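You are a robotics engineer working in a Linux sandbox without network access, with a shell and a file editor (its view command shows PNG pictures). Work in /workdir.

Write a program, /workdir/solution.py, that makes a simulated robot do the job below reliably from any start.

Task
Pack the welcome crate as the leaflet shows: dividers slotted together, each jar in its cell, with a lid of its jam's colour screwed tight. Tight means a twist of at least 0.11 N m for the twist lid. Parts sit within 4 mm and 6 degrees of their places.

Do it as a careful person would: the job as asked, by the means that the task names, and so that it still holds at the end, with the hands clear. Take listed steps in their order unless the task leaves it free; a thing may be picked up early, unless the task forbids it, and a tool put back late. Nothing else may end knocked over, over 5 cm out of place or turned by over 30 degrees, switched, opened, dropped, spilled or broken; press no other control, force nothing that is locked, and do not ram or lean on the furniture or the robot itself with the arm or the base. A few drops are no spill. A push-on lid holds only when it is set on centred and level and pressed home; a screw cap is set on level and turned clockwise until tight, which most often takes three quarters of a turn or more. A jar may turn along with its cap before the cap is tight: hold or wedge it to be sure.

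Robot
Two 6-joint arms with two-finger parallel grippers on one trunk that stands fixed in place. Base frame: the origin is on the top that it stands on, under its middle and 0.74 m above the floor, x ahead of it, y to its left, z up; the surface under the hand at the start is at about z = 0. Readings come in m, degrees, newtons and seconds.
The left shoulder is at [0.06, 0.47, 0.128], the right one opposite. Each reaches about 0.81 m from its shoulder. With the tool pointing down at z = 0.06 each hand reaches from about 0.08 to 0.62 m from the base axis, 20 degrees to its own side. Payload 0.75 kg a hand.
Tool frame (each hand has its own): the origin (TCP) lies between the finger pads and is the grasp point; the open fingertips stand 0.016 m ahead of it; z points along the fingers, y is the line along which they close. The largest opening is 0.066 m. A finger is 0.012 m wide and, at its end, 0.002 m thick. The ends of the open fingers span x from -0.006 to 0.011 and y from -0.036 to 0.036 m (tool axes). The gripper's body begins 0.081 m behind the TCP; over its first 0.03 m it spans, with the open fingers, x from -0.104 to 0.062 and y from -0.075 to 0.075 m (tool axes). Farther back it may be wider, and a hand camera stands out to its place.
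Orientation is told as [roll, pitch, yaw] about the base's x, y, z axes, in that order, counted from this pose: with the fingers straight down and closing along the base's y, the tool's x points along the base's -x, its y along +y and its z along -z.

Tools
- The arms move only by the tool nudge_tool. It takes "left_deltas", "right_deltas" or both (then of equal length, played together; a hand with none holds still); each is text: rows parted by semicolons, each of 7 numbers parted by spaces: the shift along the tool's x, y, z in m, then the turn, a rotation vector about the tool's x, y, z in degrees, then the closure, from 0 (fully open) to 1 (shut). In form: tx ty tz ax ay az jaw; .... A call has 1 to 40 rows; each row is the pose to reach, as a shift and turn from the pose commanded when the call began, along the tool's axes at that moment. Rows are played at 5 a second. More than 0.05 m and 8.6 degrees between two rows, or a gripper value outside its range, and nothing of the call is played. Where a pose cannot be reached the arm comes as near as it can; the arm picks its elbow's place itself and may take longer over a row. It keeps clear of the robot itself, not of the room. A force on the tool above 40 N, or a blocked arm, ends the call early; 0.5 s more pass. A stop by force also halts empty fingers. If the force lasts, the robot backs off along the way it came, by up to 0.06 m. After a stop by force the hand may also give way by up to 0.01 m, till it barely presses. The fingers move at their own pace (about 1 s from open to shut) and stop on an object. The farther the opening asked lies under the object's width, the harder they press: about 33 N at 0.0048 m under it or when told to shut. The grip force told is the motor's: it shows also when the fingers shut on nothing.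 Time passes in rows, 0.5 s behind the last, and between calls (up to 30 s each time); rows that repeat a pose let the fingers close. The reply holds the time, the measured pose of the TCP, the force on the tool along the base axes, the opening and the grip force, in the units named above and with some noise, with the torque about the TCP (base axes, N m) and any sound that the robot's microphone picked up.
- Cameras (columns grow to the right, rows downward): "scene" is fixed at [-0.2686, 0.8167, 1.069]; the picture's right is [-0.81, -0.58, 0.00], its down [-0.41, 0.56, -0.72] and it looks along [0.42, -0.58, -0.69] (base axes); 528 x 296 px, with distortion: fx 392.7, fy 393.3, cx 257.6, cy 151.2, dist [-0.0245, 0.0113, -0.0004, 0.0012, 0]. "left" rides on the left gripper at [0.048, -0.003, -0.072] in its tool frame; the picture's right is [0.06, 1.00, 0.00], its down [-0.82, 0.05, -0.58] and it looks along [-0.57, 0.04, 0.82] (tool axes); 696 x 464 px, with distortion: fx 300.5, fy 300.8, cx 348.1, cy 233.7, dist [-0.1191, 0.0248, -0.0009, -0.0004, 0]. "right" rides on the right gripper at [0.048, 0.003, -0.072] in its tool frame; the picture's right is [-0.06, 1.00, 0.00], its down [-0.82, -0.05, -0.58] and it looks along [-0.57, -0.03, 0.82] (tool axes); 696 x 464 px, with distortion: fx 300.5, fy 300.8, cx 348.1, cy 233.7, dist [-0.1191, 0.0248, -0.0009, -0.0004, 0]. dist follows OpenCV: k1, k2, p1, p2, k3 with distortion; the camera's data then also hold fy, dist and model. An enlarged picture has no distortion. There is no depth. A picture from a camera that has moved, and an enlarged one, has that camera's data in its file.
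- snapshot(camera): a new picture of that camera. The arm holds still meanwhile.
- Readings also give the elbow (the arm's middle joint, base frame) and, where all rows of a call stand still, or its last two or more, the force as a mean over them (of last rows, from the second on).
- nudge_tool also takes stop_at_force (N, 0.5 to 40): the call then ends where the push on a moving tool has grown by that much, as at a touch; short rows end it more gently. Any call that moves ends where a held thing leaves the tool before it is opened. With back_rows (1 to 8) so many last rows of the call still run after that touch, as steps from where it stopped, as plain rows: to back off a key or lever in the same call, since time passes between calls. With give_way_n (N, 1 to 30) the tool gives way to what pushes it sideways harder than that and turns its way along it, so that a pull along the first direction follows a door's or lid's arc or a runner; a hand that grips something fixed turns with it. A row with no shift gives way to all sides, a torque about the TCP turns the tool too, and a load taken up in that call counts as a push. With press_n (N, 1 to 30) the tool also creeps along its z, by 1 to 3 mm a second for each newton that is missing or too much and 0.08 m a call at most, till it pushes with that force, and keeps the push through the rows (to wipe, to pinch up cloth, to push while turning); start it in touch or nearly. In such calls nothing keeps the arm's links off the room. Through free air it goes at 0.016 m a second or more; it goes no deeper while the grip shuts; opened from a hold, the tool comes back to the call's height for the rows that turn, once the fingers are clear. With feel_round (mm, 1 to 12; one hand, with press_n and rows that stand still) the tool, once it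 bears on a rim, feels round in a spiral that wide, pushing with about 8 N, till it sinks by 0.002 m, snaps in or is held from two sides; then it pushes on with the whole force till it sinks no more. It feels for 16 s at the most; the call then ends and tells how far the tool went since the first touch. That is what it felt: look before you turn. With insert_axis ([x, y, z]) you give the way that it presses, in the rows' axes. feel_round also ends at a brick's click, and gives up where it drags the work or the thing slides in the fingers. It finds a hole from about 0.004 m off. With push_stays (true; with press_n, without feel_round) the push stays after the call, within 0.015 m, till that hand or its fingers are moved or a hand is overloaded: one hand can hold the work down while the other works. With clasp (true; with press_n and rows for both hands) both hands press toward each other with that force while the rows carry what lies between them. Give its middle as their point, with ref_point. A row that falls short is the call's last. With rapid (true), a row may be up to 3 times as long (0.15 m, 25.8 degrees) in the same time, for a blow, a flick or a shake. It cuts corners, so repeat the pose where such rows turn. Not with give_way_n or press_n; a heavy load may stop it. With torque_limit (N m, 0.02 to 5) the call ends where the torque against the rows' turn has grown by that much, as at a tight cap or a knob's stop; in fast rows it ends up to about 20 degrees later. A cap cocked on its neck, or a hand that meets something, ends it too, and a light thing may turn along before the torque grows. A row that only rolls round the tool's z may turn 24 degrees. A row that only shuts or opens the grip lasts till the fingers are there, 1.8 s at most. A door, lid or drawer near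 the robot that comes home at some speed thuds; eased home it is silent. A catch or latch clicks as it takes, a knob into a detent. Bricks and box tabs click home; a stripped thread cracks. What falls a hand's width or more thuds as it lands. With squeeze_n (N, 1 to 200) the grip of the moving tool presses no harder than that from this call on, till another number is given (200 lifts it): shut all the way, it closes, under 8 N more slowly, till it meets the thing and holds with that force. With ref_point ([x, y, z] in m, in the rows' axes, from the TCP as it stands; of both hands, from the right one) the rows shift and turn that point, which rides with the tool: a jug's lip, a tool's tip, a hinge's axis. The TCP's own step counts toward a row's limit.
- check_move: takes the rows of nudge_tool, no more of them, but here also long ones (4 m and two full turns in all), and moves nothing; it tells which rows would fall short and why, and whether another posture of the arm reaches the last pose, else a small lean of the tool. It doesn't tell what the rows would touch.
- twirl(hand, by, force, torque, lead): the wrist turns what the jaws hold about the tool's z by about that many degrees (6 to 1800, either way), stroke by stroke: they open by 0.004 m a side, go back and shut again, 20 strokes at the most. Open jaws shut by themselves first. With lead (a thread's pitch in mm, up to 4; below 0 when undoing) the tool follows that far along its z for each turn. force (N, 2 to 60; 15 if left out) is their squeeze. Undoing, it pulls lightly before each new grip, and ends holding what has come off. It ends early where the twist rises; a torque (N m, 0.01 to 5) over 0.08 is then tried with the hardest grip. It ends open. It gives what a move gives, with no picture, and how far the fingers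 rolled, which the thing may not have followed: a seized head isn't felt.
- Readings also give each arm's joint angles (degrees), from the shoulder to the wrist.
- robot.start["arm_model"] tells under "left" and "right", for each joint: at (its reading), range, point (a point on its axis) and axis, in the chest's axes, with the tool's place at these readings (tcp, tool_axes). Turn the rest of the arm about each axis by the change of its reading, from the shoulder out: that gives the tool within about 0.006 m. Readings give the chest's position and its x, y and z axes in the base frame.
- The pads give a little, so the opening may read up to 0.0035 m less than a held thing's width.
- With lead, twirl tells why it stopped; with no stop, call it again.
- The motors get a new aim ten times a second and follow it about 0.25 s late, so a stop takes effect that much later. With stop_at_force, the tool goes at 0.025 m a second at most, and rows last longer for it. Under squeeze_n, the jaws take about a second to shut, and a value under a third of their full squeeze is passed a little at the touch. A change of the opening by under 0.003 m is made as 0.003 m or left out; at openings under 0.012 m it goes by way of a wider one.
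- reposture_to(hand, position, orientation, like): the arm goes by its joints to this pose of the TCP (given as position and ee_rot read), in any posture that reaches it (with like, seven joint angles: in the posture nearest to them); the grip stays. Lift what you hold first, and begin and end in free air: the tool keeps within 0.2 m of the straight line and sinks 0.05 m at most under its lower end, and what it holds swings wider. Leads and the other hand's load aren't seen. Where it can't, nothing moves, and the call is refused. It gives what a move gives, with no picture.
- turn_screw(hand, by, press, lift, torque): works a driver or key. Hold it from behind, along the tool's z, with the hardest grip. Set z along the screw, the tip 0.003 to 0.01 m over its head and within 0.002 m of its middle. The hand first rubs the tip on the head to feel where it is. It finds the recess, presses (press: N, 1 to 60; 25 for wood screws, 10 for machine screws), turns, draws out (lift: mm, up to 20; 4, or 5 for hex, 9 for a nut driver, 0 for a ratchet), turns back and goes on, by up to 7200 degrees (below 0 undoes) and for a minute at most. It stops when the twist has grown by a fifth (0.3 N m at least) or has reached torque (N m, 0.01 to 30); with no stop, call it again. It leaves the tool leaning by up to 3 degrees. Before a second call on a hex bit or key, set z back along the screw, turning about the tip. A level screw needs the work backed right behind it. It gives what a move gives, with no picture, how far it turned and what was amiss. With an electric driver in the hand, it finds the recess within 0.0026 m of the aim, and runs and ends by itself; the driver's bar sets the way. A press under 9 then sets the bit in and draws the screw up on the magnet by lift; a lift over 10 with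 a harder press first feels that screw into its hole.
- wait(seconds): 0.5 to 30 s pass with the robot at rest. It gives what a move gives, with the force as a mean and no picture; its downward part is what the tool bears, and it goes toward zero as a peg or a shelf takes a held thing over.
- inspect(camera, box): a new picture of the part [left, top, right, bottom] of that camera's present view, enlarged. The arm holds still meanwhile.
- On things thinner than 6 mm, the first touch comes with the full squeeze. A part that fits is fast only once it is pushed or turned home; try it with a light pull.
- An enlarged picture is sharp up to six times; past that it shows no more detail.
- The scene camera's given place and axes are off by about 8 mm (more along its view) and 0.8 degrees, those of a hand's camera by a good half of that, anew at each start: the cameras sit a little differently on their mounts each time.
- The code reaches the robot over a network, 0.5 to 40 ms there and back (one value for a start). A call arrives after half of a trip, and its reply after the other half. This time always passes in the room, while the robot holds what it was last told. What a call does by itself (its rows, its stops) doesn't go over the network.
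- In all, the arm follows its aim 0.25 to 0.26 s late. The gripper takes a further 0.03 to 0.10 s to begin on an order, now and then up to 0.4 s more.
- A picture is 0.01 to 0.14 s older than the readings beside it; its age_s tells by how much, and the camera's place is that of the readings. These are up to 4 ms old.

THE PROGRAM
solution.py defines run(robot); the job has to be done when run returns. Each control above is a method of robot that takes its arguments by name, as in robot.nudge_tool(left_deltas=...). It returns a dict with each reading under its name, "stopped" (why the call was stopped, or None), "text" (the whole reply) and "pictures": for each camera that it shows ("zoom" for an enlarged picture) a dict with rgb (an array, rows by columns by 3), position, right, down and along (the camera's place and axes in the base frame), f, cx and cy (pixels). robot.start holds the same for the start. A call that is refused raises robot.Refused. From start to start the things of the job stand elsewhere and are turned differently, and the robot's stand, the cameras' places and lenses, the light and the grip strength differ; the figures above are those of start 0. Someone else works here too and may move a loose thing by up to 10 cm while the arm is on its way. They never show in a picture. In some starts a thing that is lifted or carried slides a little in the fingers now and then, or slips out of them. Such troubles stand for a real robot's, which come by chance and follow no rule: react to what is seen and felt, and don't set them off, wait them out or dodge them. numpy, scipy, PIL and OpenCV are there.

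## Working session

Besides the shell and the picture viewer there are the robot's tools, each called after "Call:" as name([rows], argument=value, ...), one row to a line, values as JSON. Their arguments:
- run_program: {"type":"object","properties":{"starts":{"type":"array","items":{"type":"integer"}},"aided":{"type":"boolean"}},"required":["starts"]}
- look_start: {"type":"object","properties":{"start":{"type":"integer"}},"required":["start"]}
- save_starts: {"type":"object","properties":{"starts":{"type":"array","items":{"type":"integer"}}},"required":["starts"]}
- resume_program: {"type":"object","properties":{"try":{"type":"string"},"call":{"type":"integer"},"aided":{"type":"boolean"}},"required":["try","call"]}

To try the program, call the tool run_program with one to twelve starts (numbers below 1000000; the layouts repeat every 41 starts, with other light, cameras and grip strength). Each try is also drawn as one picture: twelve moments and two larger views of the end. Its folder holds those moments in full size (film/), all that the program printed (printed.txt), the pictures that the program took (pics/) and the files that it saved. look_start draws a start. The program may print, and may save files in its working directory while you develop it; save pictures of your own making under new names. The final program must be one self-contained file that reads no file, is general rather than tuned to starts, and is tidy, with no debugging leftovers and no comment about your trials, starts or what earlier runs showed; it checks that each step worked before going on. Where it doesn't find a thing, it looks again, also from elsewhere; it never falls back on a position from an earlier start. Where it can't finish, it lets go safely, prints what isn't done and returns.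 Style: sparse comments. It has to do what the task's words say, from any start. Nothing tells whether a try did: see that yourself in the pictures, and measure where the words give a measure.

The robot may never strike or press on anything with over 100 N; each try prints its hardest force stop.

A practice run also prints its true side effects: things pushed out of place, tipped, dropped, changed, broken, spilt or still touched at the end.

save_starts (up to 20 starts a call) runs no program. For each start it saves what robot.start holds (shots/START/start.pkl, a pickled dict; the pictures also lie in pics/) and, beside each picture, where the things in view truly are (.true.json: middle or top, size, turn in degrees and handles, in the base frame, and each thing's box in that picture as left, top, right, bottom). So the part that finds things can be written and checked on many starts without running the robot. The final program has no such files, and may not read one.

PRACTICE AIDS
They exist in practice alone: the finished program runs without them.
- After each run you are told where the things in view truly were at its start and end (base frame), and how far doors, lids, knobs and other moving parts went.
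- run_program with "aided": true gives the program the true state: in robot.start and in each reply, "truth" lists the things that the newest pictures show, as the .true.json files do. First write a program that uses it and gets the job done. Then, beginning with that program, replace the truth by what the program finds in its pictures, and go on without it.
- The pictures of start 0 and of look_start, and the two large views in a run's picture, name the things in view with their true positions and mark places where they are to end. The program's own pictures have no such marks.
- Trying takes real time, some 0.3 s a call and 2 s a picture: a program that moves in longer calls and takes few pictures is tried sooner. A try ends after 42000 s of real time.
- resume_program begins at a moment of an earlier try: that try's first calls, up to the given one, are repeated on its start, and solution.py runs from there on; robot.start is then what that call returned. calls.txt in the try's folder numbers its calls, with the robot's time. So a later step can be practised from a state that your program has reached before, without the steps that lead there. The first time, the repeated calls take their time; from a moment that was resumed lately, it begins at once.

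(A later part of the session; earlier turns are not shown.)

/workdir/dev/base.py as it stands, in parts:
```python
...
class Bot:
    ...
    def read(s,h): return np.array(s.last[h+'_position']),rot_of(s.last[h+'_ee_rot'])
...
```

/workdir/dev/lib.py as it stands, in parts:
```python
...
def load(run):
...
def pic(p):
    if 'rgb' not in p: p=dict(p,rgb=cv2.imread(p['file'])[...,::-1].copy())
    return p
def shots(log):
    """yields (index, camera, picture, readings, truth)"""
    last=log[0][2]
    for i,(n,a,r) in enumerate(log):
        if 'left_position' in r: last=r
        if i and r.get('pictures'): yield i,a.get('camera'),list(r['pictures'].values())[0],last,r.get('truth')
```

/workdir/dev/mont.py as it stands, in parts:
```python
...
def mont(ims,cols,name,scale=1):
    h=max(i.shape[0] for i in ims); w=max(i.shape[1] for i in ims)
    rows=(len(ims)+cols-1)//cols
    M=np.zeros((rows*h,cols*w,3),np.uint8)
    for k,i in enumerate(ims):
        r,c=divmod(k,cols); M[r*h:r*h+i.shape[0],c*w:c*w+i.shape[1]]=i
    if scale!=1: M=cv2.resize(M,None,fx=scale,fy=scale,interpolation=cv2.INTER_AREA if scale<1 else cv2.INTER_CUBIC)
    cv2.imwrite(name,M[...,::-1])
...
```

```bash
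cd /workdir && cat src/10_arm.py src/20_view.py dev/build.py dev/trace.py dev/lib.py dev/truth.py dev/e6.py
```

```text
# ---------------------------------------------------------------- arms

UPPER_ARM, UPPER_BEND = np.hypot(0.05955, 0.3), np.arctan2(0.05955, 0.3)
FOREARM, HAND = 0.3, 0.1998
TOOL = np.array([[0, 0, 1.], [0, 1, 0], [-1, 0, 0]])
DOWN = np.diag([-1., 1, -1])
JOINT_LOW = np.array([-170, -98, 24, -120, 12, -168]) * DEG
JOINT_HIGH = np.array([170, 66, 172, 120, 121, 168]) * DEG
STIFFNESS = np.array([80, 130, 225, 65, 72, 12.])
STILL = np.array([.04, .06, .05, .1, .1, .1]) * DEG
OPEN = 0.066
TIP = 0.016

# Calibration of an arm: joint offsets, sag of shoulder and elbow, shift of the base,
# and the camera's shift and turn on the hand.
OFFSET, SAG, BASE, MOUNT = slice(0, 6), slice(6, 8), slice(8, 11), slice(11, 17)
CALIBRATION_SPREAD = np.r_[np.array([1, 1, 1, 3, 3, 3, 1, 1]) * DEG, [2 * MM] * 3,
                           [5 * MM] * 3, [0.4 * DEG] * 3]


class Trouble(Exception):
    """A step did not work out."""


def hand_down(yaw, lean=0.0):
    """Tool axes with the fingers down, leaning by a turn about their closing line."""
    return rz(yaw) @ ry(-lean) @ DOWN


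def yaw_and_swing(R):
    yaw = yaw_of(R @ DOWN)
    return yaw, turn_vector(rz(-yaw) @ R @ DOWN)


class Arm:
    """One arm. Poses are true ones; joint angles are as the motors read them."""

    def __init__(self, link, name):
        self.link, self.name = link, name
        self.side = 1 if name == "right" else -1
        self.shoulder = np.add(link.start["arm_model"][name]["point"][1],
                               link.start["chest position"])
        self.calibration = np.zeros(len(CALIBRATION_SPREAD))
        self.mount = inverse(self.reading()) @ camera_pose(link.start["pictures"][name])
        self.aim = None
        self.jaw = 0.0
        self.load = 0.0

    def chain(self, q):
        heading = rz(q[0])
        elbow = self.shoulder + heading @ ry(q[1] + UPPER_BEND)[:, 2] * UPPER_ARM
        forearm = heading @ ry(q[1] + q[2] - np.pi / 2)
        wrist = elbow + forearm[:, 0] * FOREARM
        R = forearm @ rx(q[3]) @ ry(q[4]) @ rx(q[5]) @ TOOL
        return elbow, wrist, pose(wrist + R[:, 2] * HAND, R)

    def forward(self, q):
        return self.chain(q)[2]

    def backward(self, T):
        w = T[:3, 3] - T[:3, 2] * HAND - self.shoulder
        heading, r = np.arctan2(w[1], w[0]), np.hypot(w[0], w[1])
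        d = np.hypot(r, w[2])
        c = np.clip((UPPER_ARM ** 2 + d * d - FOREARM ** 2) / (2 * UPPER_ARM * d), -1, 1)
        upper = np.pi / 2 - np.arctan2(w[2], r) - np.arccos(c)
        pitch = np.arctan2(UPPER_ARM * np.cos(upper) - w[2], r - UPPER_ARM * np.sin(upper))
        M = (rz(heading) @ ry(pitch)).T @ T[:3, :3] @ TOOL.T
        return np.array([heading, upper - UPPER_BEND, pitch + np.pi / 2 - upper + UPPER_BEND,
                         np.arctan2(M[1, 0], -M[2, 0]), np.arccos(np.clip(M[0, 0], -1, 1)),
                         np.arctan2(M[0, 1], M[0, 2])])

    def jacobian(self, q):
        T = self.forward(q)
        return np.array([difference(self.forward(q + d), T) / 1e-6 for d in np.eye(6) * 1e-6]).T

    def joint_error(self, q, calibration):
        fore = np.sin(q[1] + q[2])
        upper = np.sin(q[1] + UPPER_BEND)
        error = calibration[OFFSET].copy()
        error[1:3] += calibration[SAG] * [0.55 * upper + 0.45 * fore - 0.7, fore - 0.9]
        return error

    def hand_at(self, q, calibration=None):
        c = self.calibration if calibration is None else calibration
        return shifted(self.forward(q + self.joint_error(q, c)), c[BASE])

    def camera_on_hand(self, calibration=None):
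        return nudged(self.mount, (self.calibration if calibration is None else calibration)[MOUNT])

    def camera_at(self, q, calibration=None):
        return self.hand_at(q, calibration) @ self.camera_on_hand(calibration)

    def joints_for(self, T):
        q = self.backward(shifted(T, -self.calibration[BASE]))
        return q - self.joint_error(q, self.calibration)

    def margin(self, T):
        """The least angle that any joint has left at T; negative when out of reach."""
        q = self.joints_for(T)
        return min((q - JOINT_LOW).min(), (JOINT_HIGH - q).min())

    def heading(self, point):
        return np.arctan2(point[1] - self.shoulder[1], point[0] - self.shoulder[0])

    def value(self, key):
        return self.link.last[f"{self.name}_{key}"]

    def reading(self):
        R = Rotation.from_euler("xyz", self.value("ee_rot"), degrees=True).as_matrix()
        return pose(self.value("position"), R @ DOWN)

    @property
    def q(self):
        return self.backward(self.reading())

    @property
    def hand(self):
        return self.hand_at(self.q)

    @property
    def width(self):
        return self.value("grip_width")

    def yield_under(self, q, force):
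        """How far the joints' aims must lead for the hand to push with this force."""
        return self.jacobian(q)[:3].T @ force / STIFFNESS

    def aim_for(self, q, step, force=None):
        """The aim that brings the joints to q against friction, after the given step."""
        reach = norm((self.forward(q)[:3, 3] - self.shoulder)[:2])
        rising = np.array([-.15, .15, -.15, -.25, -.25, -.2]) * DEG
        falling = np.array([.17, .3 + 4.8 * reach, .8, .25, .25, .25]) * DEG
        aim = q - (rising + falling) / 2 + (falling - rising) / 2 * np.tanh(step / STILL / 2)
        force = EZ * self.load + (0 if force is None else force)
        return aim + self.yield_under(q, force) if force.any() else aim

    def resync(self, T=None):
        """Go by the joints to a pose in free air, which makes the commanded pose known."""
        q = self.q if T is None else self.joints_for(T)
        aim = self.forward(self.aim_for(q, q - self.q))
        like = np.insert(self.backward(aim) / DEG * [self.side, 1, 1, self.side, 1, self.side], 2, 0)
        angles = Rotation.from_matrix(aim[:3, :3] @ DOWN).as_euler("xyz", degrees=True)
        self.link.call("reposture_to", hand=self.name, position=aim[:3, 3].tolist(),
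                       orientation=angles.tolist(), like=like.tolist())
        self.aim = aim

    def play(self, aims, **options):
        """Send the joints through these aims, a row for each. False if that was cut short."""
        poses, before = [], self.backward(self.aim)
        for aim in aims:
            step = difference(self.forward(aim), self.forward(before))
            count = int(max(norm(step[:3]) / 0.044, norm(step[3:]) / (7.8 * DEG))) + 1
            poses += [self.forward(before + (aim - before) * k / count) for k in range(1, count + 1)]
            before = aim
        for first in range(0, len(poses), 40):
            steps = [inverse(self.aim) @ T for T in poses[first:first + 40]]
            rows = [[*S[:3, 3], *turn_vector(S[:3, :3]) / DEG, self.jaw] for S in steps]
            text = ";".join(" ".join(f"{x:.6f}" for x in row) for row in rows)
            reply = self.link.call("nudge_tool", **{f"{self.name}_deltas": text}, **options)
            self.aim = self.aim @ steps[-1]
            if reply["stopped"]:
                self.aim = self.forward(self.aim_for(self.q, np.zeros(6)))
                return False
        return True

    def follow(self, poses, force=None, **options):
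        aims, before = [], self.q
        for T in poses:
            q = self.joints_for(T)
            aims.append(self.aim_for(q, q - before, force))
            before = q
        return self.play(aims, **options)

    def line(self, goal, step=0.02):
        start = self.hand
        twist = difference(goal, start)
        count = int(max(norm(twist[:3]) / step, norm(twist[3:]) / (6 * DEG))) + 1
        return [nudged(start, twist * k / count) for k in range(1, count + 1)]

    def arc(self, start, goal):
        """Poses from start to goal, swinging round the shoulder."""
        def polar(T):
            heading = self.heading(T[:3, 3])
            yaw, swing = yaw_and_swing(T[:3, :3])
            roll = self.joints_for(T)[5]
            return np.r_[heading, norm((T[:3, 3] - self.shoulder)[:2]), T[2, 3],
                         wrap(yaw - heading + roll) - roll, swing]
        a, b = polar(start), polar(goal)
        d = np.abs(b - a)
        count = int(max(np.hypot(d[0] * max(a[1], b[1]), norm(d[1:3])) / 0.03,
                        (abs(b[0] + b[3] - a[0] - a[3]) + norm(d[4:])) / (7 * DEG),
                        d[3] / (10 * DEG))) + 1
        poses = []
        for t in np.arange(1, count + 3) / (count + 2):
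            v = a + (b - a) * (0.6 * t + 0.2 * (1 - np.cos(np.pi * t)))
            place = self.shoulder * [1, 1, 0] + rz(v[0]) @ [v[1], 0, v[2]]
            poses.append(pose(place, rz(v[0] + v[3]) @ turn(v[4:]) @ DOWN))
        return poses

    def settle(self, goal, across=0.6 * MM, upright=1.0 * MM, tries=7):
        """Correct until the hand is at goal. True if it got there."""
        for _ in range(tries):
            error = difference(goal, self.hand)
            if norm(error[:2]) < across and abs(error[2]) < upright and norm(error[3:]) < 0.5 * DEG:
                return True
            if not self.follow([goal]):
                break
        return False

    def grip(self, opening, **options):
        self.jaw = float(np.clip(1 - opening / OPEN, 0, 1))
        self.play([self.backward(self.aim)], **options)
        for _ in range(4):
            before = self.width
            self.link.call("wait", seconds=0.5)
            if abs(self.width - before) < 0.3 * MM:
                break


class Link:
    """The robot, with its latest readings kept."""

    def __init__(self, robot):
        self.robot, self.start, self.last = robot, robot.start, robot.start

    def call(self, name, **arguments):
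        try:
            reply = getattr(self.robot, name)(**arguments)
        except self.robot.Refused as refusal:
            raise Trouble(f"{name} was refused: {refusal}") from None
        if "left_position" in reply:
            self.last = reply
        return reply


def camera_pose(picture):
    axes = np.array([picture["right"], picture["down"], picture["along"]], float).T
    u, _, v = np.linalg.svd(axes)
    return pose(picture["position"], u @ v)


# ---------------------------------------------------------------- pictures

# Cross sections of a finger: z, x from, x to, and y from, y to beyond the half opening.
FINGER = np.array([[16, -1.5, 8.5, 0, 2], [0, -10, 11, 1.3, 9.5], [-20, -20, 15, 3, 21],
                   [-38, -27, 23, 4, 28], [-50, -30, 30, 5, 32], [-62, -29, 28, 5, 32],
                   [-80, -25, 24, 5, 32]]) * MM


def finger_sections(opening):
    return np.array([[[(x, side * (opening / 2 + y), z) for x in (x0, x1) for y in (y0, y1)]
                      for z, x0, x1, y0, y1 in FINGER] for side in (1, -1)])


class View:
    """A picture with its camera. A hand camera's pose follows its arm's calibration."""

    def __init__(self, picture, arm=None):
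        self.rgb = np.ascontiguousarray(picture["rgb"])
        self.size = np.array(self.rgb.shape[1::-1])
        self.focal = np.array([picture["f"], picture.get("fy", picture["f"])], float)
        self.centre = np.array([picture["cx"], picture["cy"]], float)
        self.dist = np.array(picture.get("dist", [0] * 5), float)
        self.arm, self.camera = arm, camera_pose(picture)
        self.smooth = cv2.GaussianBlur(self.rgb.astype(np.float32), (0, 0), 0.7)
        self.open = np.ones(self.rgb.shape[:2], np.uint8)
        self.maps = {}
        if arm:
            self.q, self.opening = arm.q, arm.width
            self.refresh()

    def refresh(self):
        self.camera = self.arm.camera_at(self.q)
        self.hand = self.arm.hand_at(self.q)
        hidden = np.zeros_like(self.open)
        for finger in finger_sections(self.opening):
            for k in range(len(finger) - 1):
                self.fill(hidden, apply(self.hand, finger[k:k + 2].reshape(-1, 3)))
        self.open = 1 - cv2.dilate(hidden, np.ones((7, 7), np.uint8))

    @property
    def eye(self):
        return self.camera[:3, 3]

    def pixels(self, points):
        c = (np.asarray(points) - self.eye) @ self.camera[:3, :3]
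        n = c[..., :2] / np.maximum(c[..., 2:], 1e-3)
        x, y = n[..., 0], n[..., 1]
        r2 = np.minimum(x * x + y * y, 4)
        k1, k2, p1, p2, k3 = self.dist
        skew = np.stack([2 * p1 * x * y + p2 * (r2 + 2 * x * x),
                         p1 * (r2 + 2 * y * y) + 2 * p2 * x * y], -1)
        return (n * (1 + r2 * (k1 + r2 * (k2 + r2 * k3)))[..., None] + skew) * self.focal + self.centre

    def rays(self, pixels):
        n = ((np.asarray(pixels, float) - self.centre) / self.focal).reshape(-1, 1, 2)
        n = cv2.undistortPointsIter(n, np.eye(3), self.dist, None, None, (3, 30, 1e-9))[:, 0]
        return np.c_[n, np.ones(len(n))] @ self.camera[:3, :3].T

    def on_plane(self, pixels, z):
        d = self.rays(pixels)
        return self.eye + d * ((z - self.eye[2]) / np.minimum(d[:, 2], -1e-3))[:, None]

    def at(self, image, pixels):
        """The image at these pixels, zero outside."""
        q = np.clip(pixels, -1e4, 1e4).astype(np.float32)
        grid = q.reshape(-1, q.shape[-2], 2)
        values = cv2.remap(image, grid, None, cv2.INTER_LINEAR)
        return values.reshape(q.shape[:-1] + image.shape[2:])

    def shows(self, points, mask=None):
        return self.at(self.open if mask is None else mask, self.pixels(points)) > 0

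    def fill(self, image, points, value=1):
        hull = cv2.convexHull(np.clip(self.pixels(points) * 16, -1e6, 1e6).astype(np.int32))
        return cv2.fillConvexPoly(image, hull, value, shift=4)
import sys,glob
def text(): return ''.join(open(f).read() for f in sorted(glob.glob('/workdir/src/*.py')))
if __name__=='__main__':
    open('/workdir/solution.py','w').write(text()+''.join('\n\n'+open('/workdir/dev/'+f).read() for f in sys.argv[1:]))
import pickle, time, traceback
_inner = run
class _Traced:
    def __init__(s, robot):
        s._r = robot; s.Refused = robot.Refused; s.start = robot.start; s.log = [('start', {}, s._strip(robot.start))]
    def _strip(s, r):
        r = dict(r); r['pictures'] = {c: {k: v for k, v in p.items() if k != 'rgb'} for c, p in r.get('pictures', {}).items()}
        return r
    def __getattr__(s, name):
        def f(**k):
            try: r = getattr(s._r, name)(**k)
            except s.Refused as e:
                s.log.append((name, k, {'refused': str(e)})); raise
            s.log.append((name, k, s._strip(r))); return r
        return f
_T = None; _F = None
def note(*a):
    np.set_printoptions(precision=2, suppress=True, linewidth=200)
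    print('[%d]' % (len(_T.log) - 1), *a, file=_F, flush=True)
def truth(name=''):
    for _, _, r in _T.log[::-1]:
        if r.get('truth') is not None: return [t for t in r['truth'] if name in t['name']]
    return []
def run(robot):
    global _T, _F
    _T = _Traced(robot); _F = open('notes.txt', 'w')
    try: _inner(_T)
    except Exception:
        note(traceback.format_exc()); raise
    finally:
        pickle.dump(_T.log, open('log.pkl', 'wb')); _F.close()
import sys,glob,pickle,json
sys.path.insert(0,'/workdir/dev')
for _f in sorted(glob.glob('/workdir/src/*.py')): exec(compile(open(_f).read(),_f,'exec'))
from mont import mont
np.set_printoptions(precision=2,suppress=True,linewidth=170)
class FakeLink:
    def __init__(s,start): s.start=s.last=start
def start(s): return pickle.load(open(f'/workdir/shots/{s}/start.pkl','rb'))
import os
def load(run):
    run=run if os.path.isdir(run) else '/workdir/runs/'+run
    log=pickle.load(open(run+'/log.pkl','rb')); files=sorted(glob.glob(run+'/pics/*.png'),key=lambda f:(int(os.path.basename(f).split('_')[0]),f))
    for c,p in log[0][2]['pictures'].items(): p['rgb']=cv2.imread(run+f'/pics/000_{c}.png')[...,::-1].copy()
    rest=[f for f in files if not os.path.basename(f).startswith('000_')]; k=0
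    for n,a,r in log[1:]:
        for c,p in r.get('pictures',{}).items():
            p['file']=rest[k]; k+=1
    return log
def pic(p):
    if 'rgb' not in p: p=dict(p,rgb=cv2.imread(p['file'])[...,::-1].copy())
    return p
def shots(log):
    """yields (index, camera, picture, readings, truth)"""
    last=log[0][2]
    for i,(n,a,r) in enumerate(log):
        if 'left_position' in r: last=r
        if i and r.get('pictures'): yield i,a.get('camera'),list(r['pictures'].values())[0],last,r.get('truth')
import json,pickle,numpy as np
def truth(s):
    T=[]
    for c in ['scene','left','right']:
        for t in json.load(open(f'shots/{s}/pics/000_{c}.true.json'))['things']:
            if not any(u['name']==t['name'] and np.allclose(u['centre'],t['centre']) for u in T): T.append(t)
    return T
if __name__=='__main__':
    for s in range(40):
        T=truth(s); d=pickle.load(open(f'shots/{s}/start.pkl','rb'))
        print(s,len(T),'L',d['left_position'],'R',d['right_position'],'sh',d['arm_model']['left']['point'][0],d['arm_model']['right']['point'][0],d['chest position'],np.round(d['pictures']['scene']['position'],2))
        for t in T:
            if 'crate' in t['name'] or 'long' in t['name']: print('    ',t['name'],t['centre'],t['size'],t['yaw'],end='')
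        print()
        print('     jars',[(t['name'].split()[1][:3],*t['centre'][:2]) for t in T if 'jar' in t['name']])
        print('     lids',[tuple(t['centre'][:2]) for t in T if 'lid' in t['name']])
        print('     other',set((t['name'],tuple(t['size'])) for t in T)-set((t['name'],tuple(t['size'])) for t in truth(0)))
SURVEY=[(10,.25,-110,0,.28),(20,.33,-45,12,.3),(45,.36,0,8,.3),(60,.36,35,0,.26),(45,.38,80,0,.3),(45,.3,150,0,.3)]
def run(robot):
    link=Link(robot); arms=[Arm(link,n) for n in('left','right')]; rng=np.random.default_rng(0)
    def at(a,az,r,rel,lean,z): return pose(a.shoulder*[1,1,0]+rz(a.side*az*DEG)@[r,0,z],hand_down(a.side*(az+rel)*DEG,lean*DEG))
    def go(a,T): a.follow(a.arc(a.hand,T))
    for a in arms:
        a.resync(); go(a,at(a,10,.28,0,0,.28))
    link.call('snapshot',camera='scene'); things=truth()
    for a in arms:
        for s in SURVEY:
            go(a,at(a,*s)); link.call('wait',seconds=.5); link.call('snapshot',camera=a.name)
        near=sorted([t for t in things if norm(t['centre'][:2]-a.shoulder[:2])<.55 and norm(np.array(t['centre'][:2]))>.15 and t['centre'][0]<.5],key=lambda t:a.heading(t['centre']))
        for t in near[:9]:
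            c=np.array(t['centre']); T=pose([c[0],c[1],max(t['foot_top_z'][1]+.055,.11)+rng.uniform(0,.03)],hand_down(a.heading(c)+rng.uniform(-1,1)*(1.5 if c[0]<.42 else .5)))
            if a.margin(T)<0: continue
            go(a,T); link.call('wait',seconds=.5); link.call('snapshot',camera=a.name)
        go(a,at(a,10,.28,0,0,.28))
```

```bash
cd /workdir && cat dev/mont.py dev/vis0.py && ls runs/010_start2 runs/010_start2/pics | head -80
```

```text
import pickle,sys,numpy as np,cv2
def mont(ims,cols,name,scale=1):
    h=max(i.shape[0] for i in ims); w=max(i.shape[1] for i in ims)
    rows=(len(ims)+cols-1)//cols
    M=np.zeros((rows*h,cols*w,3),np.uint8)
    for k,i in enumerate(ims):
        r,c=divmod(k,cols); M[r*h:r*h+i.shape[0],c*w:c*w+i.shape[1]]=i
    if scale!=1: M=cv2.resize(M,None,fx=scale,fy=scale,interpolation=cv2.INTER_AREA if scale<1 else cv2.INTER_CUBIC)
    cv2.imwrite(name,M[...,::-1])
if __name__=='__main__':
    cam=sys.argv[1]; a,b=int(sys.argv[2]),int(sys.argv[3])
    ims=[]
    for s in range(a,b):
        d=pickle.load(open(f'shots/{s}/start.pkl','rb'))
        im=d['pictures'][cam]['rgb'].copy()
        cv2.putText(im,str(s),(5,25),0,0.9,(255,0,0),2)
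        ims.append(im)
    mont(ims,3,'view/m.png',float(sys.argv[4]) if len(sys.argv)>4 else 1)
import numpy as np, cv2
from kin import *
from base import ex,rv,rot_of
class View:
    def __init__(s,pic):
        s.rgb=pic['rgb']; s.p=np.array(pic['position'],float)
        R=np.array([pic['right'],pic['down'],pic['along']],float).T; u,_,v=np.linalg.svd(R); s.R=u@v
        s.K=np.array([[pic['f'],0,pic['cx']],[0,pic.get('fy',pic['f']),pic['cy']],[0,0,1.]]); s.dist=np.array(pic.get('dist',[0]*5),float)
        s.img=cv2.GaussianBlur(s.rgb.astype(np.float32),(0,0),0.7)
    def pix(s,X,p=None,R=None):
        C=(np.asarray(X)-(s.p if p is None else p))@(s.R if R is None else R)
        z=np.maximum(C[...,2],1e-3); x=C[...,0]/z; y=C[...,1]/z; r2=np.minimum(x*x+y*y,4); k1,k2,p1,p2,k3=s.dist
        k=1+r2*(k1+r2*(k2+r2*k3)); xd=x*k+2*p1*x*y+p2*(r2+2*x*x); yd=y*k+p1*(r2+2*y*y)+2*p2*x*y
        return np.stack([s.K[0,0]*xd+s.K[0,2],s.K[1,1]*yd+s.K[1,2]],-1)
    def ray(s,uv):
        n=cv2.undistortPointsIter(np.asarray(uv,float).reshape(-1,1,2),s.K,s.dist,None,None,(3,30,1e-9)).reshape(-1,2)
        d=np.c_[n,np.ones(len(n))]@s.R.T; return d/np.linalg.norm(d,axis=1)[:,None]
    def plane(s,uv,z):
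        d=s.ray(uv); return s.p+d*((z-s.p[2])/d[:,2])[:,None]
def seg(a,b,step=0.003,m=0.003):
    a,b=np.array(a,float),np.array(b,float); L=np.linalg.norm(b-a); n=max(2,int(L/step)); t=np.linspace(m/L,1-m/L,n)[:,None]
    return a+(b-a)*t,np.tile((b-a)/L,(n,1))
def hidden(X,eye,boxes,eps=4e-4):
    d=eye-X; out=np.zeros(len(X),bool); d=np.where(np.abs(d)<1e-9,1e-9,d)
    for lo,hi in boxes:
        a=(np.array(lo)+eps-X)/d; b=(np.array(hi)-eps-X)/d
        t0=np.minimum(a,b).max(1); t1=np.maximum(a,b).min(1); out|=(t1>np.maximum(t0,0))&(t0<1)
    return out
def crate(L=.098,W=.067,H=.046,t=.008,f=.008):
    E=[]
    for k,(l,w,z) in enumerate([(L,W,H),(L,W,0),(L-t,W-t,H),(L-t,W-t,f)]):
        c=[(l,w,z),(-l,w,z),(-l,-w,z),(l,-w,z)]
        for i in range(4): E.append((*seg(c[i],c[(i+1)%4]),k))
    for sx in(1,-1):
        for sy in(1,-1): E.append((*seg((sx*L,sy*W,0),(sx*L,sy*W,H)),4))
    X=np.vstack([e[0] for e in E]);T=np.vstack([e[1] for e in E]);K=np.concatenate([[e[2]]*len(e[0]) for e in E])
    B=[((-L,-W,0),(L,W,f)),((-L,-W,0),(L,-W+t,H)),((-L,W-t,0),(L,W,H)),((-L,-W,0),(-L+t,W,H)),((L-t,-W,0),(L,W,H))]
    return X,T,K,B
def prof(img,uv,n,L,step=0.5):
    k=np.arange(-L,L+1e-6,step); t=np.c_[-n[:,1],n[:,0]]; P=0
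    for o in(-1.2,0,1.2):
        q=(uv[:,None]+n[:,None]*k[None,:,None]+o*t[:,None]).astype(np.float32)
        P=P+cv2.remap(img,q[...,0],q[...,1],cv2.INTER_LINEAR,borderMode=cv2.BORDER_REPLICATE)/3
    return k,P
def fitcrate(v,c,yaw,draw=None):
    X,T,K,B=crate(); Ro=rz(yaw); p=Ro.T@(v.p-c); R=Ro.T@v.R
    warm=(v.img[...,0]-v.img[...,2])/(v.img[...,0]+v.img[...,2]+30); dark=cv2.dilate((v.img.max(2)<55).astype(np.uint8),np.ones((7,7)))
    for L in(40,30,20,12,6,4,3,3):
        uv=v.pix(X,p,R); t=v.pix(X+T*1e-4,p,R)-uv; t/=np.linalg.norm(t,axis=1)[:,None]; n=np.c_[-t[:,1],t[:,0]]
        ok=~hidden(X,p,B)&(uv[:,0]>3)&(uv[:,0]<692)&(uv[:,1]>3)&(uv[:,1]<460)&((X-p)@R[:,2]>0.02)
        N=np.cross(T,X-p); N/=np.linalg.norm(N,axis=1)[:,None]
        hit=lambda Y: hidden(p+(Y-p)*3,p,[((-.098,-.067,0),(.098,.067,.046))],0)
        a,b=hit(X+N*0.0005),hit(X-N*0.0005); ok&=(a!=b)
        sg=np.sign(((v.pix(X+N*1e-4,p,R)-uv)*n).sum(1))*np.where(a,1,-1); n=n*sg[:,None]
        i=np.flatnonzero(ok); k,P=prof(warm,uv[i],n[i],L); G=np.gradient(P,axis=1); j=np.clip(G.argmax(1),1,len(k)-2); r=np.arange(len(i))
        g0,g1,g2=G[r,j-1],G[r,j],G[r,j+1]; off=k[j]+0.5*np.clip((g0-g2)/(2*(g0-2*g1+g2)-1e-9),-1,1)
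        m=uv[i]+n[i]*off[:,None]; mi=np.clip(m.round().astype(int),0,[695,463]); good=(g1>0.03)&(dark[mi[:,1],mi[:,0]]==0); i=i[good]; m=m[good]
        for it in range(6):
            f=lambda d:((v.pix(X[i],p+d[:3],ex(d[3:])@R)-m)*n[i]).sum(1)
            r0=f(np.zeros(6)); J=np.array([(f(np.eye(6)[a]*1e-6)-r0)/1e-6 for a in range(6)]).T
            w=1/(1+(r0/max(0.5,L/5))**2); H=J.T@(J*w[:,None]); d=-np.linalg.solve(H+np.diag([1e4]*3+[1e3]*3)*(L>5),J.T@(w*r0)); p=p+d[:3]; R=ex(d[3:])@R
    sd=np.sqrt(np.diag(np.linalg.inv(H)))*0.3
    if draw is not None:
        im=v.rgb.copy()
        for q in v.pix(X[~hidden(X,p,B)],p,R): cv2.circle(im,tuple(np.round(q).astype(int)),1,(255,0,0),-1)
        for q in m: cv2.circle(im,tuple(np.round(q).astype(int)),0,(0,255,0),-1)
        draw.append(im)
    return Ro@p+c,Ro@R,np.median(np.abs(r0)),len(i),sd
runs/010_start2:
calls.txt
film
film.png
log.pkl
notes.txt
pics
printed.txt
solution.py

runs/010_start2/pics:
000_left.json
000_left.png
000_right.json
000_right.png
000_scene.json
000_scene.png
006_scene.json
006_scene.png
010_left.json
010_left.png
013_left.json
013_left.png
017_left.json
017_left.png
020_left.json
020_left.png
024_left.json
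024_left.png
028_left.json
028_left.png
031_left.json
031_left.png
035_left.json
035_left.png
039_left.json
039_left.png
042_left.json
042_left.png
046_left.json
046_left.png
051_right.json
051_right.png
055_right.json
055_right.png
058_right.json
058_right.png
062_right.json
062_right.png
065_right.json
065_right.png
069_right.json
069_right.png
074_right.json
074_right.png
078_right.json
078_right.png
081_right.json
081_right.png
085_right.json
085_right.png
088_right.json
088_right.png
092_right.json
092_right.png
095_right.json
095_right.png
099_right.json
099_right.png
103_right.json
103_right.png
```

View /workdir/start0/pics/000_scene.png

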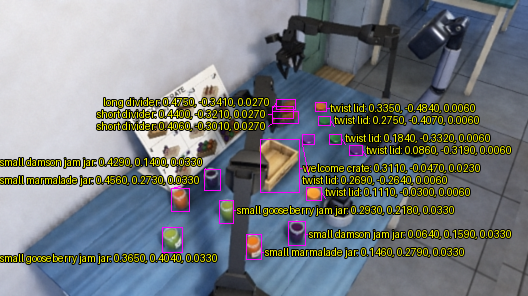

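```bash
cd /workdir && cat > dev/v1.py <<'E'
from lib import *
run=sys.argv[1]; a,b=int(sys.argv[2]),int(sys.argv[3])
S=list(shots(load(run)))
ims=[]
for i,c,p,last,tr in S[a:b]:
    im=pic(p)['rgb'].copy(); cv2.putText(im,f'{i} {c}',(5,25),0,.9,(255,0,0),2); ims.append(im)
mont(ims,3,'/workdir/view/m.png',float(sys.argv[4]) if len(sys.argv)>4 else 1); print(len(S))
E
cd dev && python v1.py 010_start2 1 13 0.75
```

```text
27
```

View /workdir/view/m.png

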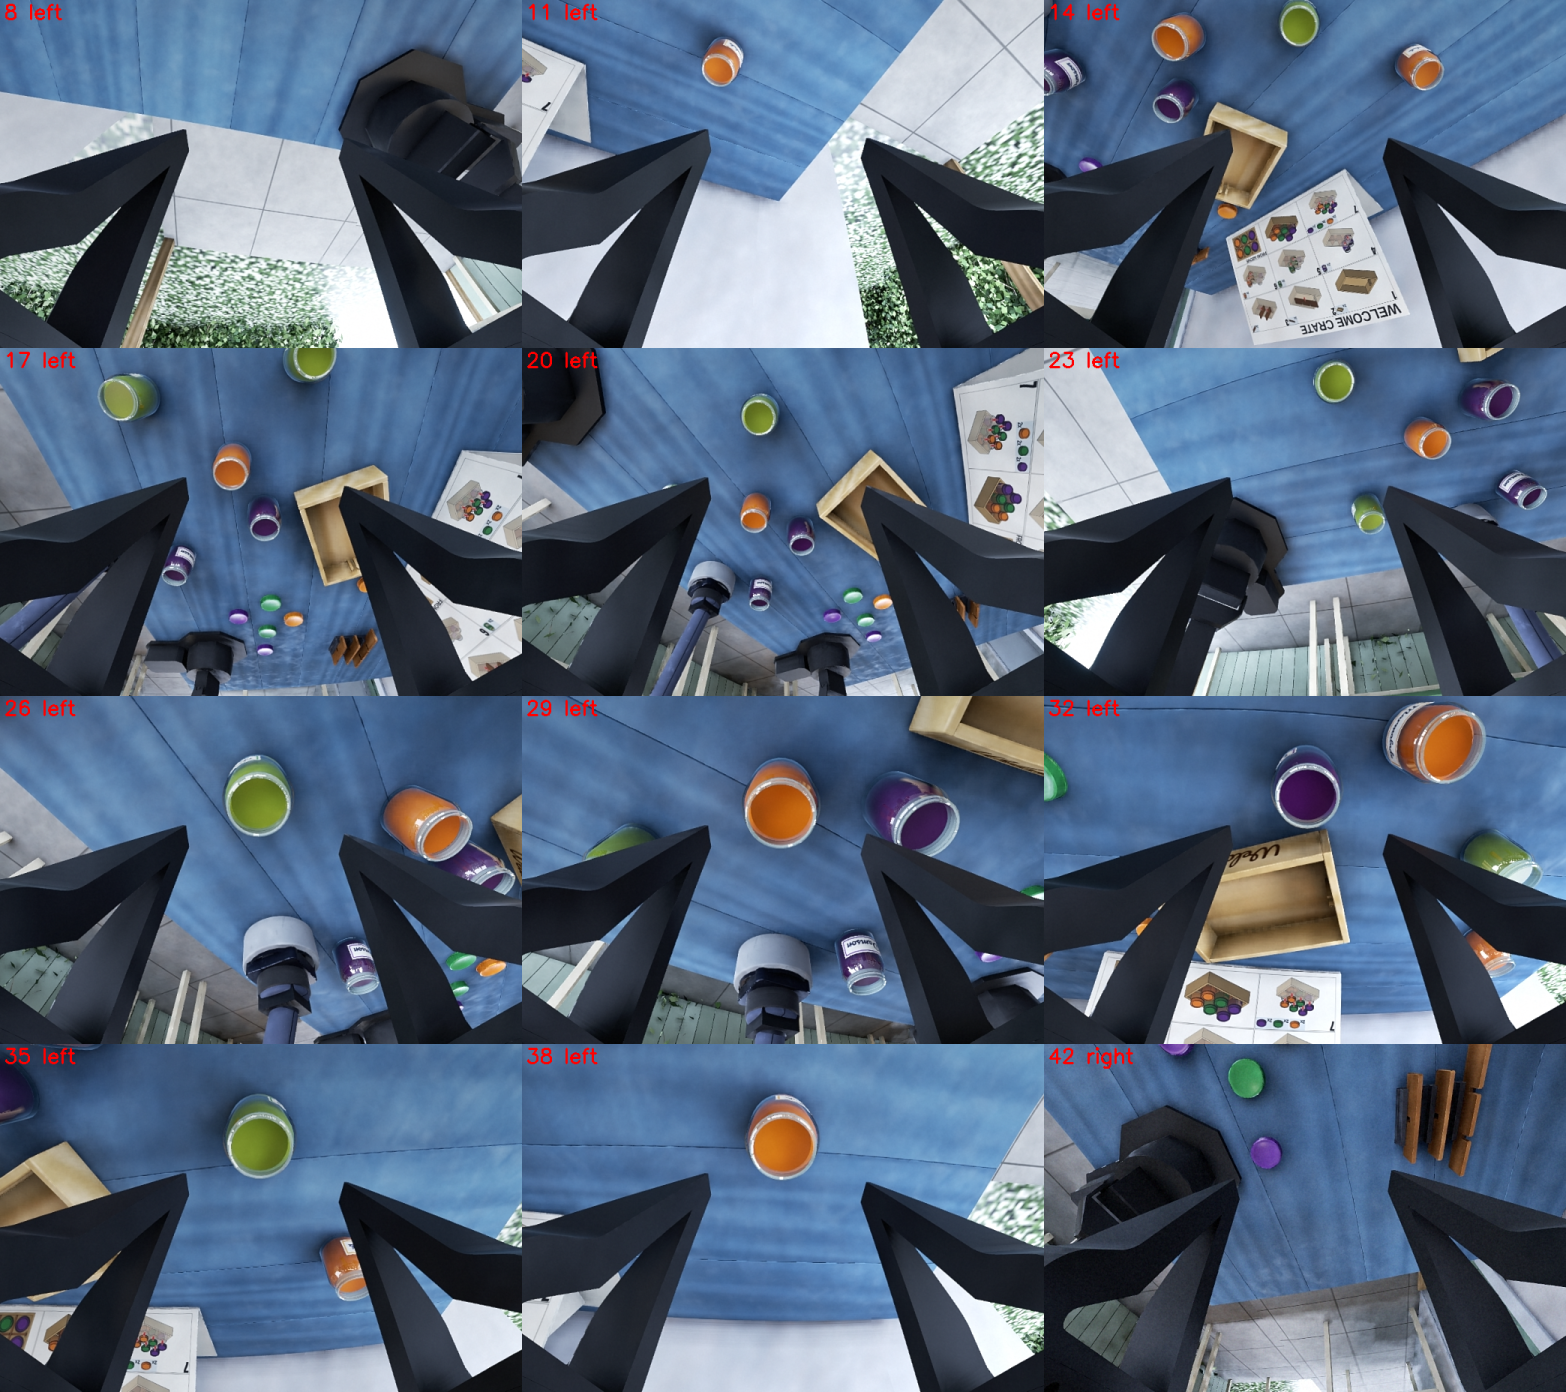

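```bash
cd /workdir/dev && python - <<'E'
from lib import *
log=load('010_start2')
for t in log[0][2]['truth'][:16]: print(t)
import json
print(open('/workdir/runs/010_start2/calls.txt').read()[:700])
print(json.load(open('/workdir/shots/3/pics/000_right.true.json'))['things'][:3])
E
cd /workdir && python dev/mont.py right 0 20 0.5
```

```text
{'name': 'welcome crate', 'centre': [0.387, -0.037, 0.023], 'size': [0.196, 0.134, 0.046], 'yaw': -72.0, 'tilt': 0, 'foot_top_z': [0.0, 0.046]}
{'name': 'long divider', 'centre': [0.518, -0.492, 0.027], 'size': [0.179, 0.006, 0.038], 'yaw': -97.0, 'tilt': 0, 'foot_top_z': [0.008, 0.046]}
{'name': 'short divider', 'centre': [0.479, -0.487, 0.027], 'size': [0.117, 0.006, 0.038], 'yaw': -97.0, 'tilt': 0, 'foot_top_z': [0.008, 0.046]}
{'name': 'short divider', 'centre': [0.439, -0.482, 0.027], 'size': [0.117, 0.006, 0.038], 'yaw': -97.0, 'tilt': 0, 'foot_top_z': [0.008, 0.046]}
{'name': 'small damson jam jar', 'centre': [0.243, 0.012, 0.033], 'size': [0.052, 0.052, 0.066], 'yaw': -8.0, 'tilt': 0, 'foot_top_z': [0.0, 0.066]}
{'name': 'small damson jam jar', 'centre': [0.08, -0.078, 0.033], 'size': [0.052, 0.052, 0.066], 'yaw': 113.0, 'tilt': 0, 'foot_top_z': [0.0, 0.066]}
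{'name': 'small gooseberry jam jar', 'centre': [0.305, 0.221, 0.033], 'size': [0.052, 0.052, 0.066], 'yaw': -172.0, 'tilt': 0, 'foot_top_z': [0.0, 0.066]}
{'name': 'small gooseberry jam jar', 'centre': [0.091, 0.197, 0.033], 'size': [0.052, 0.052, 0.066], 'yaw': -155.0, 'tilt': 0, 'foot_top_z': [0.0, 0.066]}
{'name': 'small marmalade jar', 'centre': [0.464, 0.309, 0.033], 'size': [0.052, 0.052, 0.066], 'yaw': -139.0, 'tilt': 0, 'foot_top_z': [0.0, 0.066]}
{'name': 'small marmalade jar', 'centre': [0.204, 0.099, 0.033], 'size': [0.052, 0.052, 0.066], 'yaw': -13.0, 'tilt': 0, 'foot_top_z': [0.0, 0.066]}
{'name': 'twist lid', 'centre': [0.221, -0.481, 0.006], 'size': [0.049, 0.049, 0.012], 'yaw': -132.0, 'tilt': 0, 'foot_top_z': [0.0, 0.012]}
{'name': 'twist lid', 'centre': [0.163, -0.296, 0.006], 'size': [0.049, 0.049, 0.012], 'yaw': 49.0, 'tilt': 0, 'foot_top_z': [0.0, 0.012]}
{'name': 'twist lid', 'centre': [0.246, -0.247, 0.006], 'size': [0.049, 0.049, 0.012], 'yaw': 170.0, 'tilt': 0, 'foot_top_z': [0.0, 0.012]}
{'name': 'twist lid', 'centre': [0.233, -0.375, 0.006], 'size': [0.049, 0.049, 0.012], 'yaw': -87.0, 'tilt': 0, 'foot_top_z': [0.0, 0.012]}
{'name': 'twist lid', 'centre': [0.302, -0.323, 0.006], 'size': [0.049, 0.049, 0.012], 'yaw': -96.0, 'tilt': 0, 'foot_top_z': [0.0, 0.012]}
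{'name': 'twist lid', 'centre': [0.471, -0.203, 0.006], 'size': [0.049, 0.049, 0.012], 'yaw': 51.0, 'tilt': 0, 'foot_top_z': [0.0, 0.012]}
1 0.8 s reposture_to
2 4.7 s nudge_tool
3 5.5 s reposture_to
4 7.6 s nudge_tool
5 7.7 s snapshot
6 11.8 s nudge_tool
7 12.9 s wait
8 12.9 s snapshot
9 16.5 s nudge_tool
10 17.5 s wait
11 17.6 s snapshot
12 20.7 s nudge_tool
13 21.8 s wait
14 21.8 s snapshot
15 24.6 s nudge_tool
16 25.6 s wait
17 25.6 s snapshot
18 27.7 s nudge_tool
19 28.7 s wait
20 28.8 s snapshot
21 31.9 s nudge_tool
22 33.0 s wait
23 33.0 s snapshot
24 36.4 s nudge_tool
25 37.4 s wait
26 37.4 s snapshot
27 39.6 s nudge_tool
28 40.6 s wait
29 40.7 s snapshot
30 46.2 s nudge_tool
31 47.3 s wait
32 47.3 s snapshot
33 50.1 s nudge_tool
34 51.1 s wait
35 51.1 s snapshot
36 53.5 s nudge_tool
37 54.5 s wait
38 54.6 s snapshot
39
[{'name': 'welcome crate', 'centre': [0.435, -0.117, 0.023], 'size': [0.196, 0.134, 0.046], 'yaw': 79.0, 'tilt': 0, 'foot_top_z': [0.0, 0.046], 'box': [510, 116, 704, 256]}, {'name': 'long divider', 'centre': [0.521, -0.505, 0.027], 'size': [0.179, 0.006, 0.038], 'yaw': -111.0, 'tilt': 0, 'foot_top_z': [0.008, 0.046], 'box': [214, 247, 337, 298]}, {'name': 'short divider', 'centre': [0.483, -0.49, 0.027], 'size': [0.117, 0.006, 0.038], 'yaw': -111.0, 'tilt': 0, 'foot_top_z': [0.008, 0.046], 'box': [223, 226, 321, 271]}]
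```

```bash
cd /workdir/dev && cat > c1.py <<'E'
from lib import *
import collections
D=collections.defaultdict(list)
for s in range(40):
    for c in('left','right','scene'):
        im=cv2.imread(f'/workdir/shots/{s}/pics/000_{c}.png'); hsv=cv2.cvtColor(cv2.GaussianBlur(im.astype(np.float32)/255,(0,0),.7),cv2.COLOR_BGR2HSV)
        cam='scene' if c=='scene' else 'hand'
        b=(hsv[...,0]>190)&(hsv[...,0]<235)&(hsv[...,1]>.3)&(hsv[...,2]>.25)
        if b.sum()>5000: D[cam,'table'].append(np.median(hsv[b],0)); 
        if cam=='hand': D[cam,'finger'].append(np.median(hsv[280:310,60:120].reshape(-1,3),0))
        for t in json.load(open(f'/workdir/shots/{s}/pics/000_{c}.true.json'))['things']:
            l,tp,r,bt=t['box']
            if l<0 or tp<0 or r>=im.shape[1] or bt>=im.shape[0]: continue
            P=hsv[tp:bt+1,l:r+1].reshape(-1,3); k=~((P[:,0]>180)&(P[:,0]<245))&(P[:,1]>.25)&(P[:,2]>.15)
            if k.mean()<.25: continue
            m=np.median(P[k],0); n=t['name']
            if 'lid' in n: n+=' '+('orange' if m[0]<60 else 'green' if m[0]<200 else 'purple')
            D[cam,n].append(m)
for k in sorted(D):
    a=np.array(D[k]); p=np.percentile(a,[2,50,98],axis=0); print(k,len(a),'H',p[:,0].round(),'S',p[:,1],'V',p[:,2])
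E
python c1.py
```

```text
Traceback (most recent call last):
  File "/workdir/dev/c1.py", line 12, in <module>
    l,tp,r,bt=t['box']
              ~^^^^^^^
KeyError: 'box'
```

View /workdir/view/m.png

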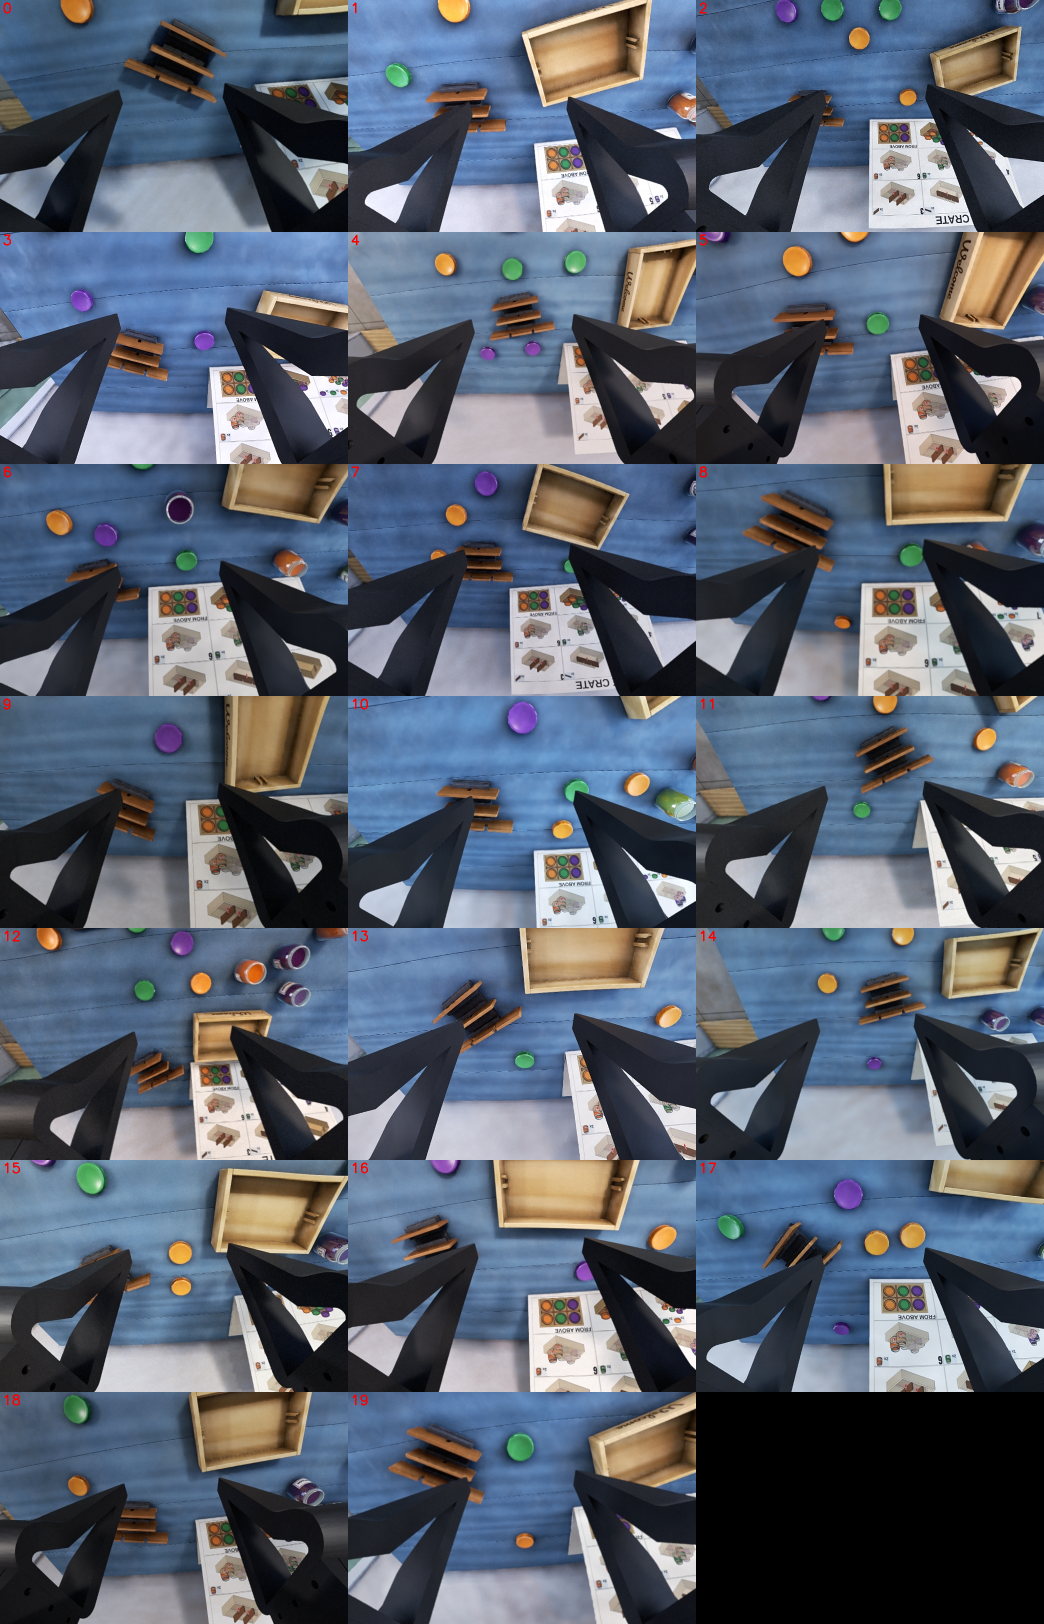

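```bash
cd /workdir/dev && sed -i "s/            l,tp,r,bt=t\['box'\]/            if 'box' not in t: continue\n            l,tp,r,bt=t['box']/" c1.py && python c1.py
```

```text
('hand', 'finger') 80 H [213. 222. 283.] S [0.07 0.26 0.48] V [0.1  0.15 0.63]
('hand', 'long divider') 40 H [22. 25. 28.] S [0.51 0.62 0.71] V [0.29 0.39 0.51]
('hand', 'short divider') 73 H [17. 25. 29.] S [0.37 0.61 0.72] V [0.25 0.39 0.58]
('hand', 'small damson jam jar') 30 H [257. 279. 299.] S [0.39 0.55 0.79] V [0.19 0.28 0.43]
('hand', 'small gooseberry jam jar') 24 H [66. 77. 98.] S [0.38 0.49 0.73] V [0.37 0.51 0.59]
('hand', 'small marmalade jar') 43 H [16. 22. 30.] S [0.43 0.68 0.87] V [0.45 0.68 0.85]
('hand', 'table') 80 H [209. 213. 217.] S [0.35 0.46 0.53] V [0.47 0.58 0.72]
('hand', 'twist lid green') 40 H [129. 137. 150.] S [0.45 0.54 0.61] V [0.41 0.57 0.73]
('hand', 'twist lid orange') 52 H [27. 33. 38.] S [0.55 0.72 0.78] V [0.59 0.83 0.97]
('hand', 'twist lid purple') 42 H [261. 269. 280.] S [0.52 0.61 0.66] V [0.49 0.59 0.75]
('hand', 'welcome crate') 14 H [32. 33. 36.] S [0.42 0.44 0.53] V [0.42 0.59 0.76]
('scene', 'divider stand') 1 H [23. 23. 23.] S [0.59 0.59 0.59] V [0.37 0.37 0.37]
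('scene', 'long divider') 34 H [18. 24. 26.] S [0.46 0.59 0.67] V [0.22 0.29 0.44]
('scene', 'short divider') 73 H [18. 24. 26.] S [0.42 0.58 0.68] V [0.21 0.31 0.45]
('scene', 'small damson jam jar') 35 H [254. 262. 287.] S [0.4  0.5  0.61] V [0.22 0.3  0.44]
('scene', 'small gooseberry jam jar') 55 H [ 67.  88. 119.] S [0.33 0.39 0.49] V [0.26 0.48 0.75]
('scene', 'small marmalade jar') 64 H [13. 20. 28.] S [0.37 0.52 0.63] V [0.42 0.63 0.83]
('scene', 'table') 40 H [210. 214. 216.] S [0.36 0.46 0.57] V [0.37 0.54 0.76]
('scene', 'twist lid green') 80 H [134. 146. 166.] S [0.39 0.52 0.6 ] V [0.33 0.48 0.74]
('scene', 'twist lid orange') 75 H [21. 29. 38.] S [0.48 0.63 0.7 ] V [0.55 0.74 0.92]
('scene', 'twist lid purple') 77 H [253. 263. 275.] S [0.44 0.57 0.65] V [0.36 0.51 0.77]
('scene', 'welcome crate') 38 H [29. 34. 39.] S [0.36 0.43 0.52] V [0.41 0.58 0.83]
```

```bash
cd /workdir/dev && cat > c2.py <<'E'
from lib import *
ims=[]
rng=np.random.default_rng(int(sys.argv[2]))
for run in sorted(glob.glob('/workdir/runs/010_*')):
    for i,c,p,last,tr in list(shots(load(run)))[1:]:
        for t in tr:
            if sys.argv[1] in t['name'] and 'box' in t:
                l,tp,r,b=t['box']
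                if l>0 and tp>0 and r<696 and b<220 and r-l>int(sys.argv[3]): ims.append((p,t))
print(len(ims)); out=[]
for k in rng.permutation(len(ims))[:24]:
    p,t=ims[k]; l,tp,r,b=t['box']; h=max(r-l,b-tp)*.55
    M=np.array([[130/h,0,130-130/h*(l+r)/2],[0,130/h,130-130/h*(tp+b)/2]])
    out.append(cv2.warpAffine(pic(p)['rgb'],M,(260,260),flags=cv2.INTER_CUBIC))
mont(out,6,'/workdir/view/m.png')
E
python c2.py jar 0 50; python - <<'E'
import pickle
log=pickle.load(open('/workdir/runs/010_start2/log.pkl','rb')); print(log[26][2]['truth'][:2], log[26][2]['pictures'])
E
```

```text
0
[{'name': 'welcome crate', 'centre': [0.387, -0.037, 0.023], 'size': [0.196, 0.134, 0.046], 'yaw': -72.0, 'tilt': 0, 'foot_top_z': [0.0, 0.046]}, {'name': 'long divider', 'centre': [0.518, -0.492, 0.027], 'size': [0.179, 0.006, 0.038], 'yaw': -97.0, 'tilt': 0, 'foot_top_z': [0.008, 0.046]}] {'left': {'position': array([0.1146, 0.2388, 0.2128]), 'right': array([ 0.8701, -0.4929, -0.001 ]), 'down': array([-0.4036, -0.7137,  0.5724]), 'along': array([-0.2829, -0.4976, -0.8199]), 'f': 300.5, 'cx': 348.1, 'cy': 233.7, 'fy': 300.8, 'dist': array([-0.1191,  0.0248, -0.0009, -0.0004,  0.    ]), 'model': 'radial', 'age_s': 0.048}}Traceback (most recent call last):
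  File "/workdir/dev/c2.py", line 15, in <module>
    mont(out,6,'/workdir/view/m.png')
    ~~~~^^^^^^^^^^^^^^^^^^^^^^^^^^^^^
  File "/workdir/dev/mont.py", line 3, in mont
    h=max(i.shape[0] for i in ims); w=max(i.shape[1] for i in ims)
ValueError: max() iterable argument is empty
```

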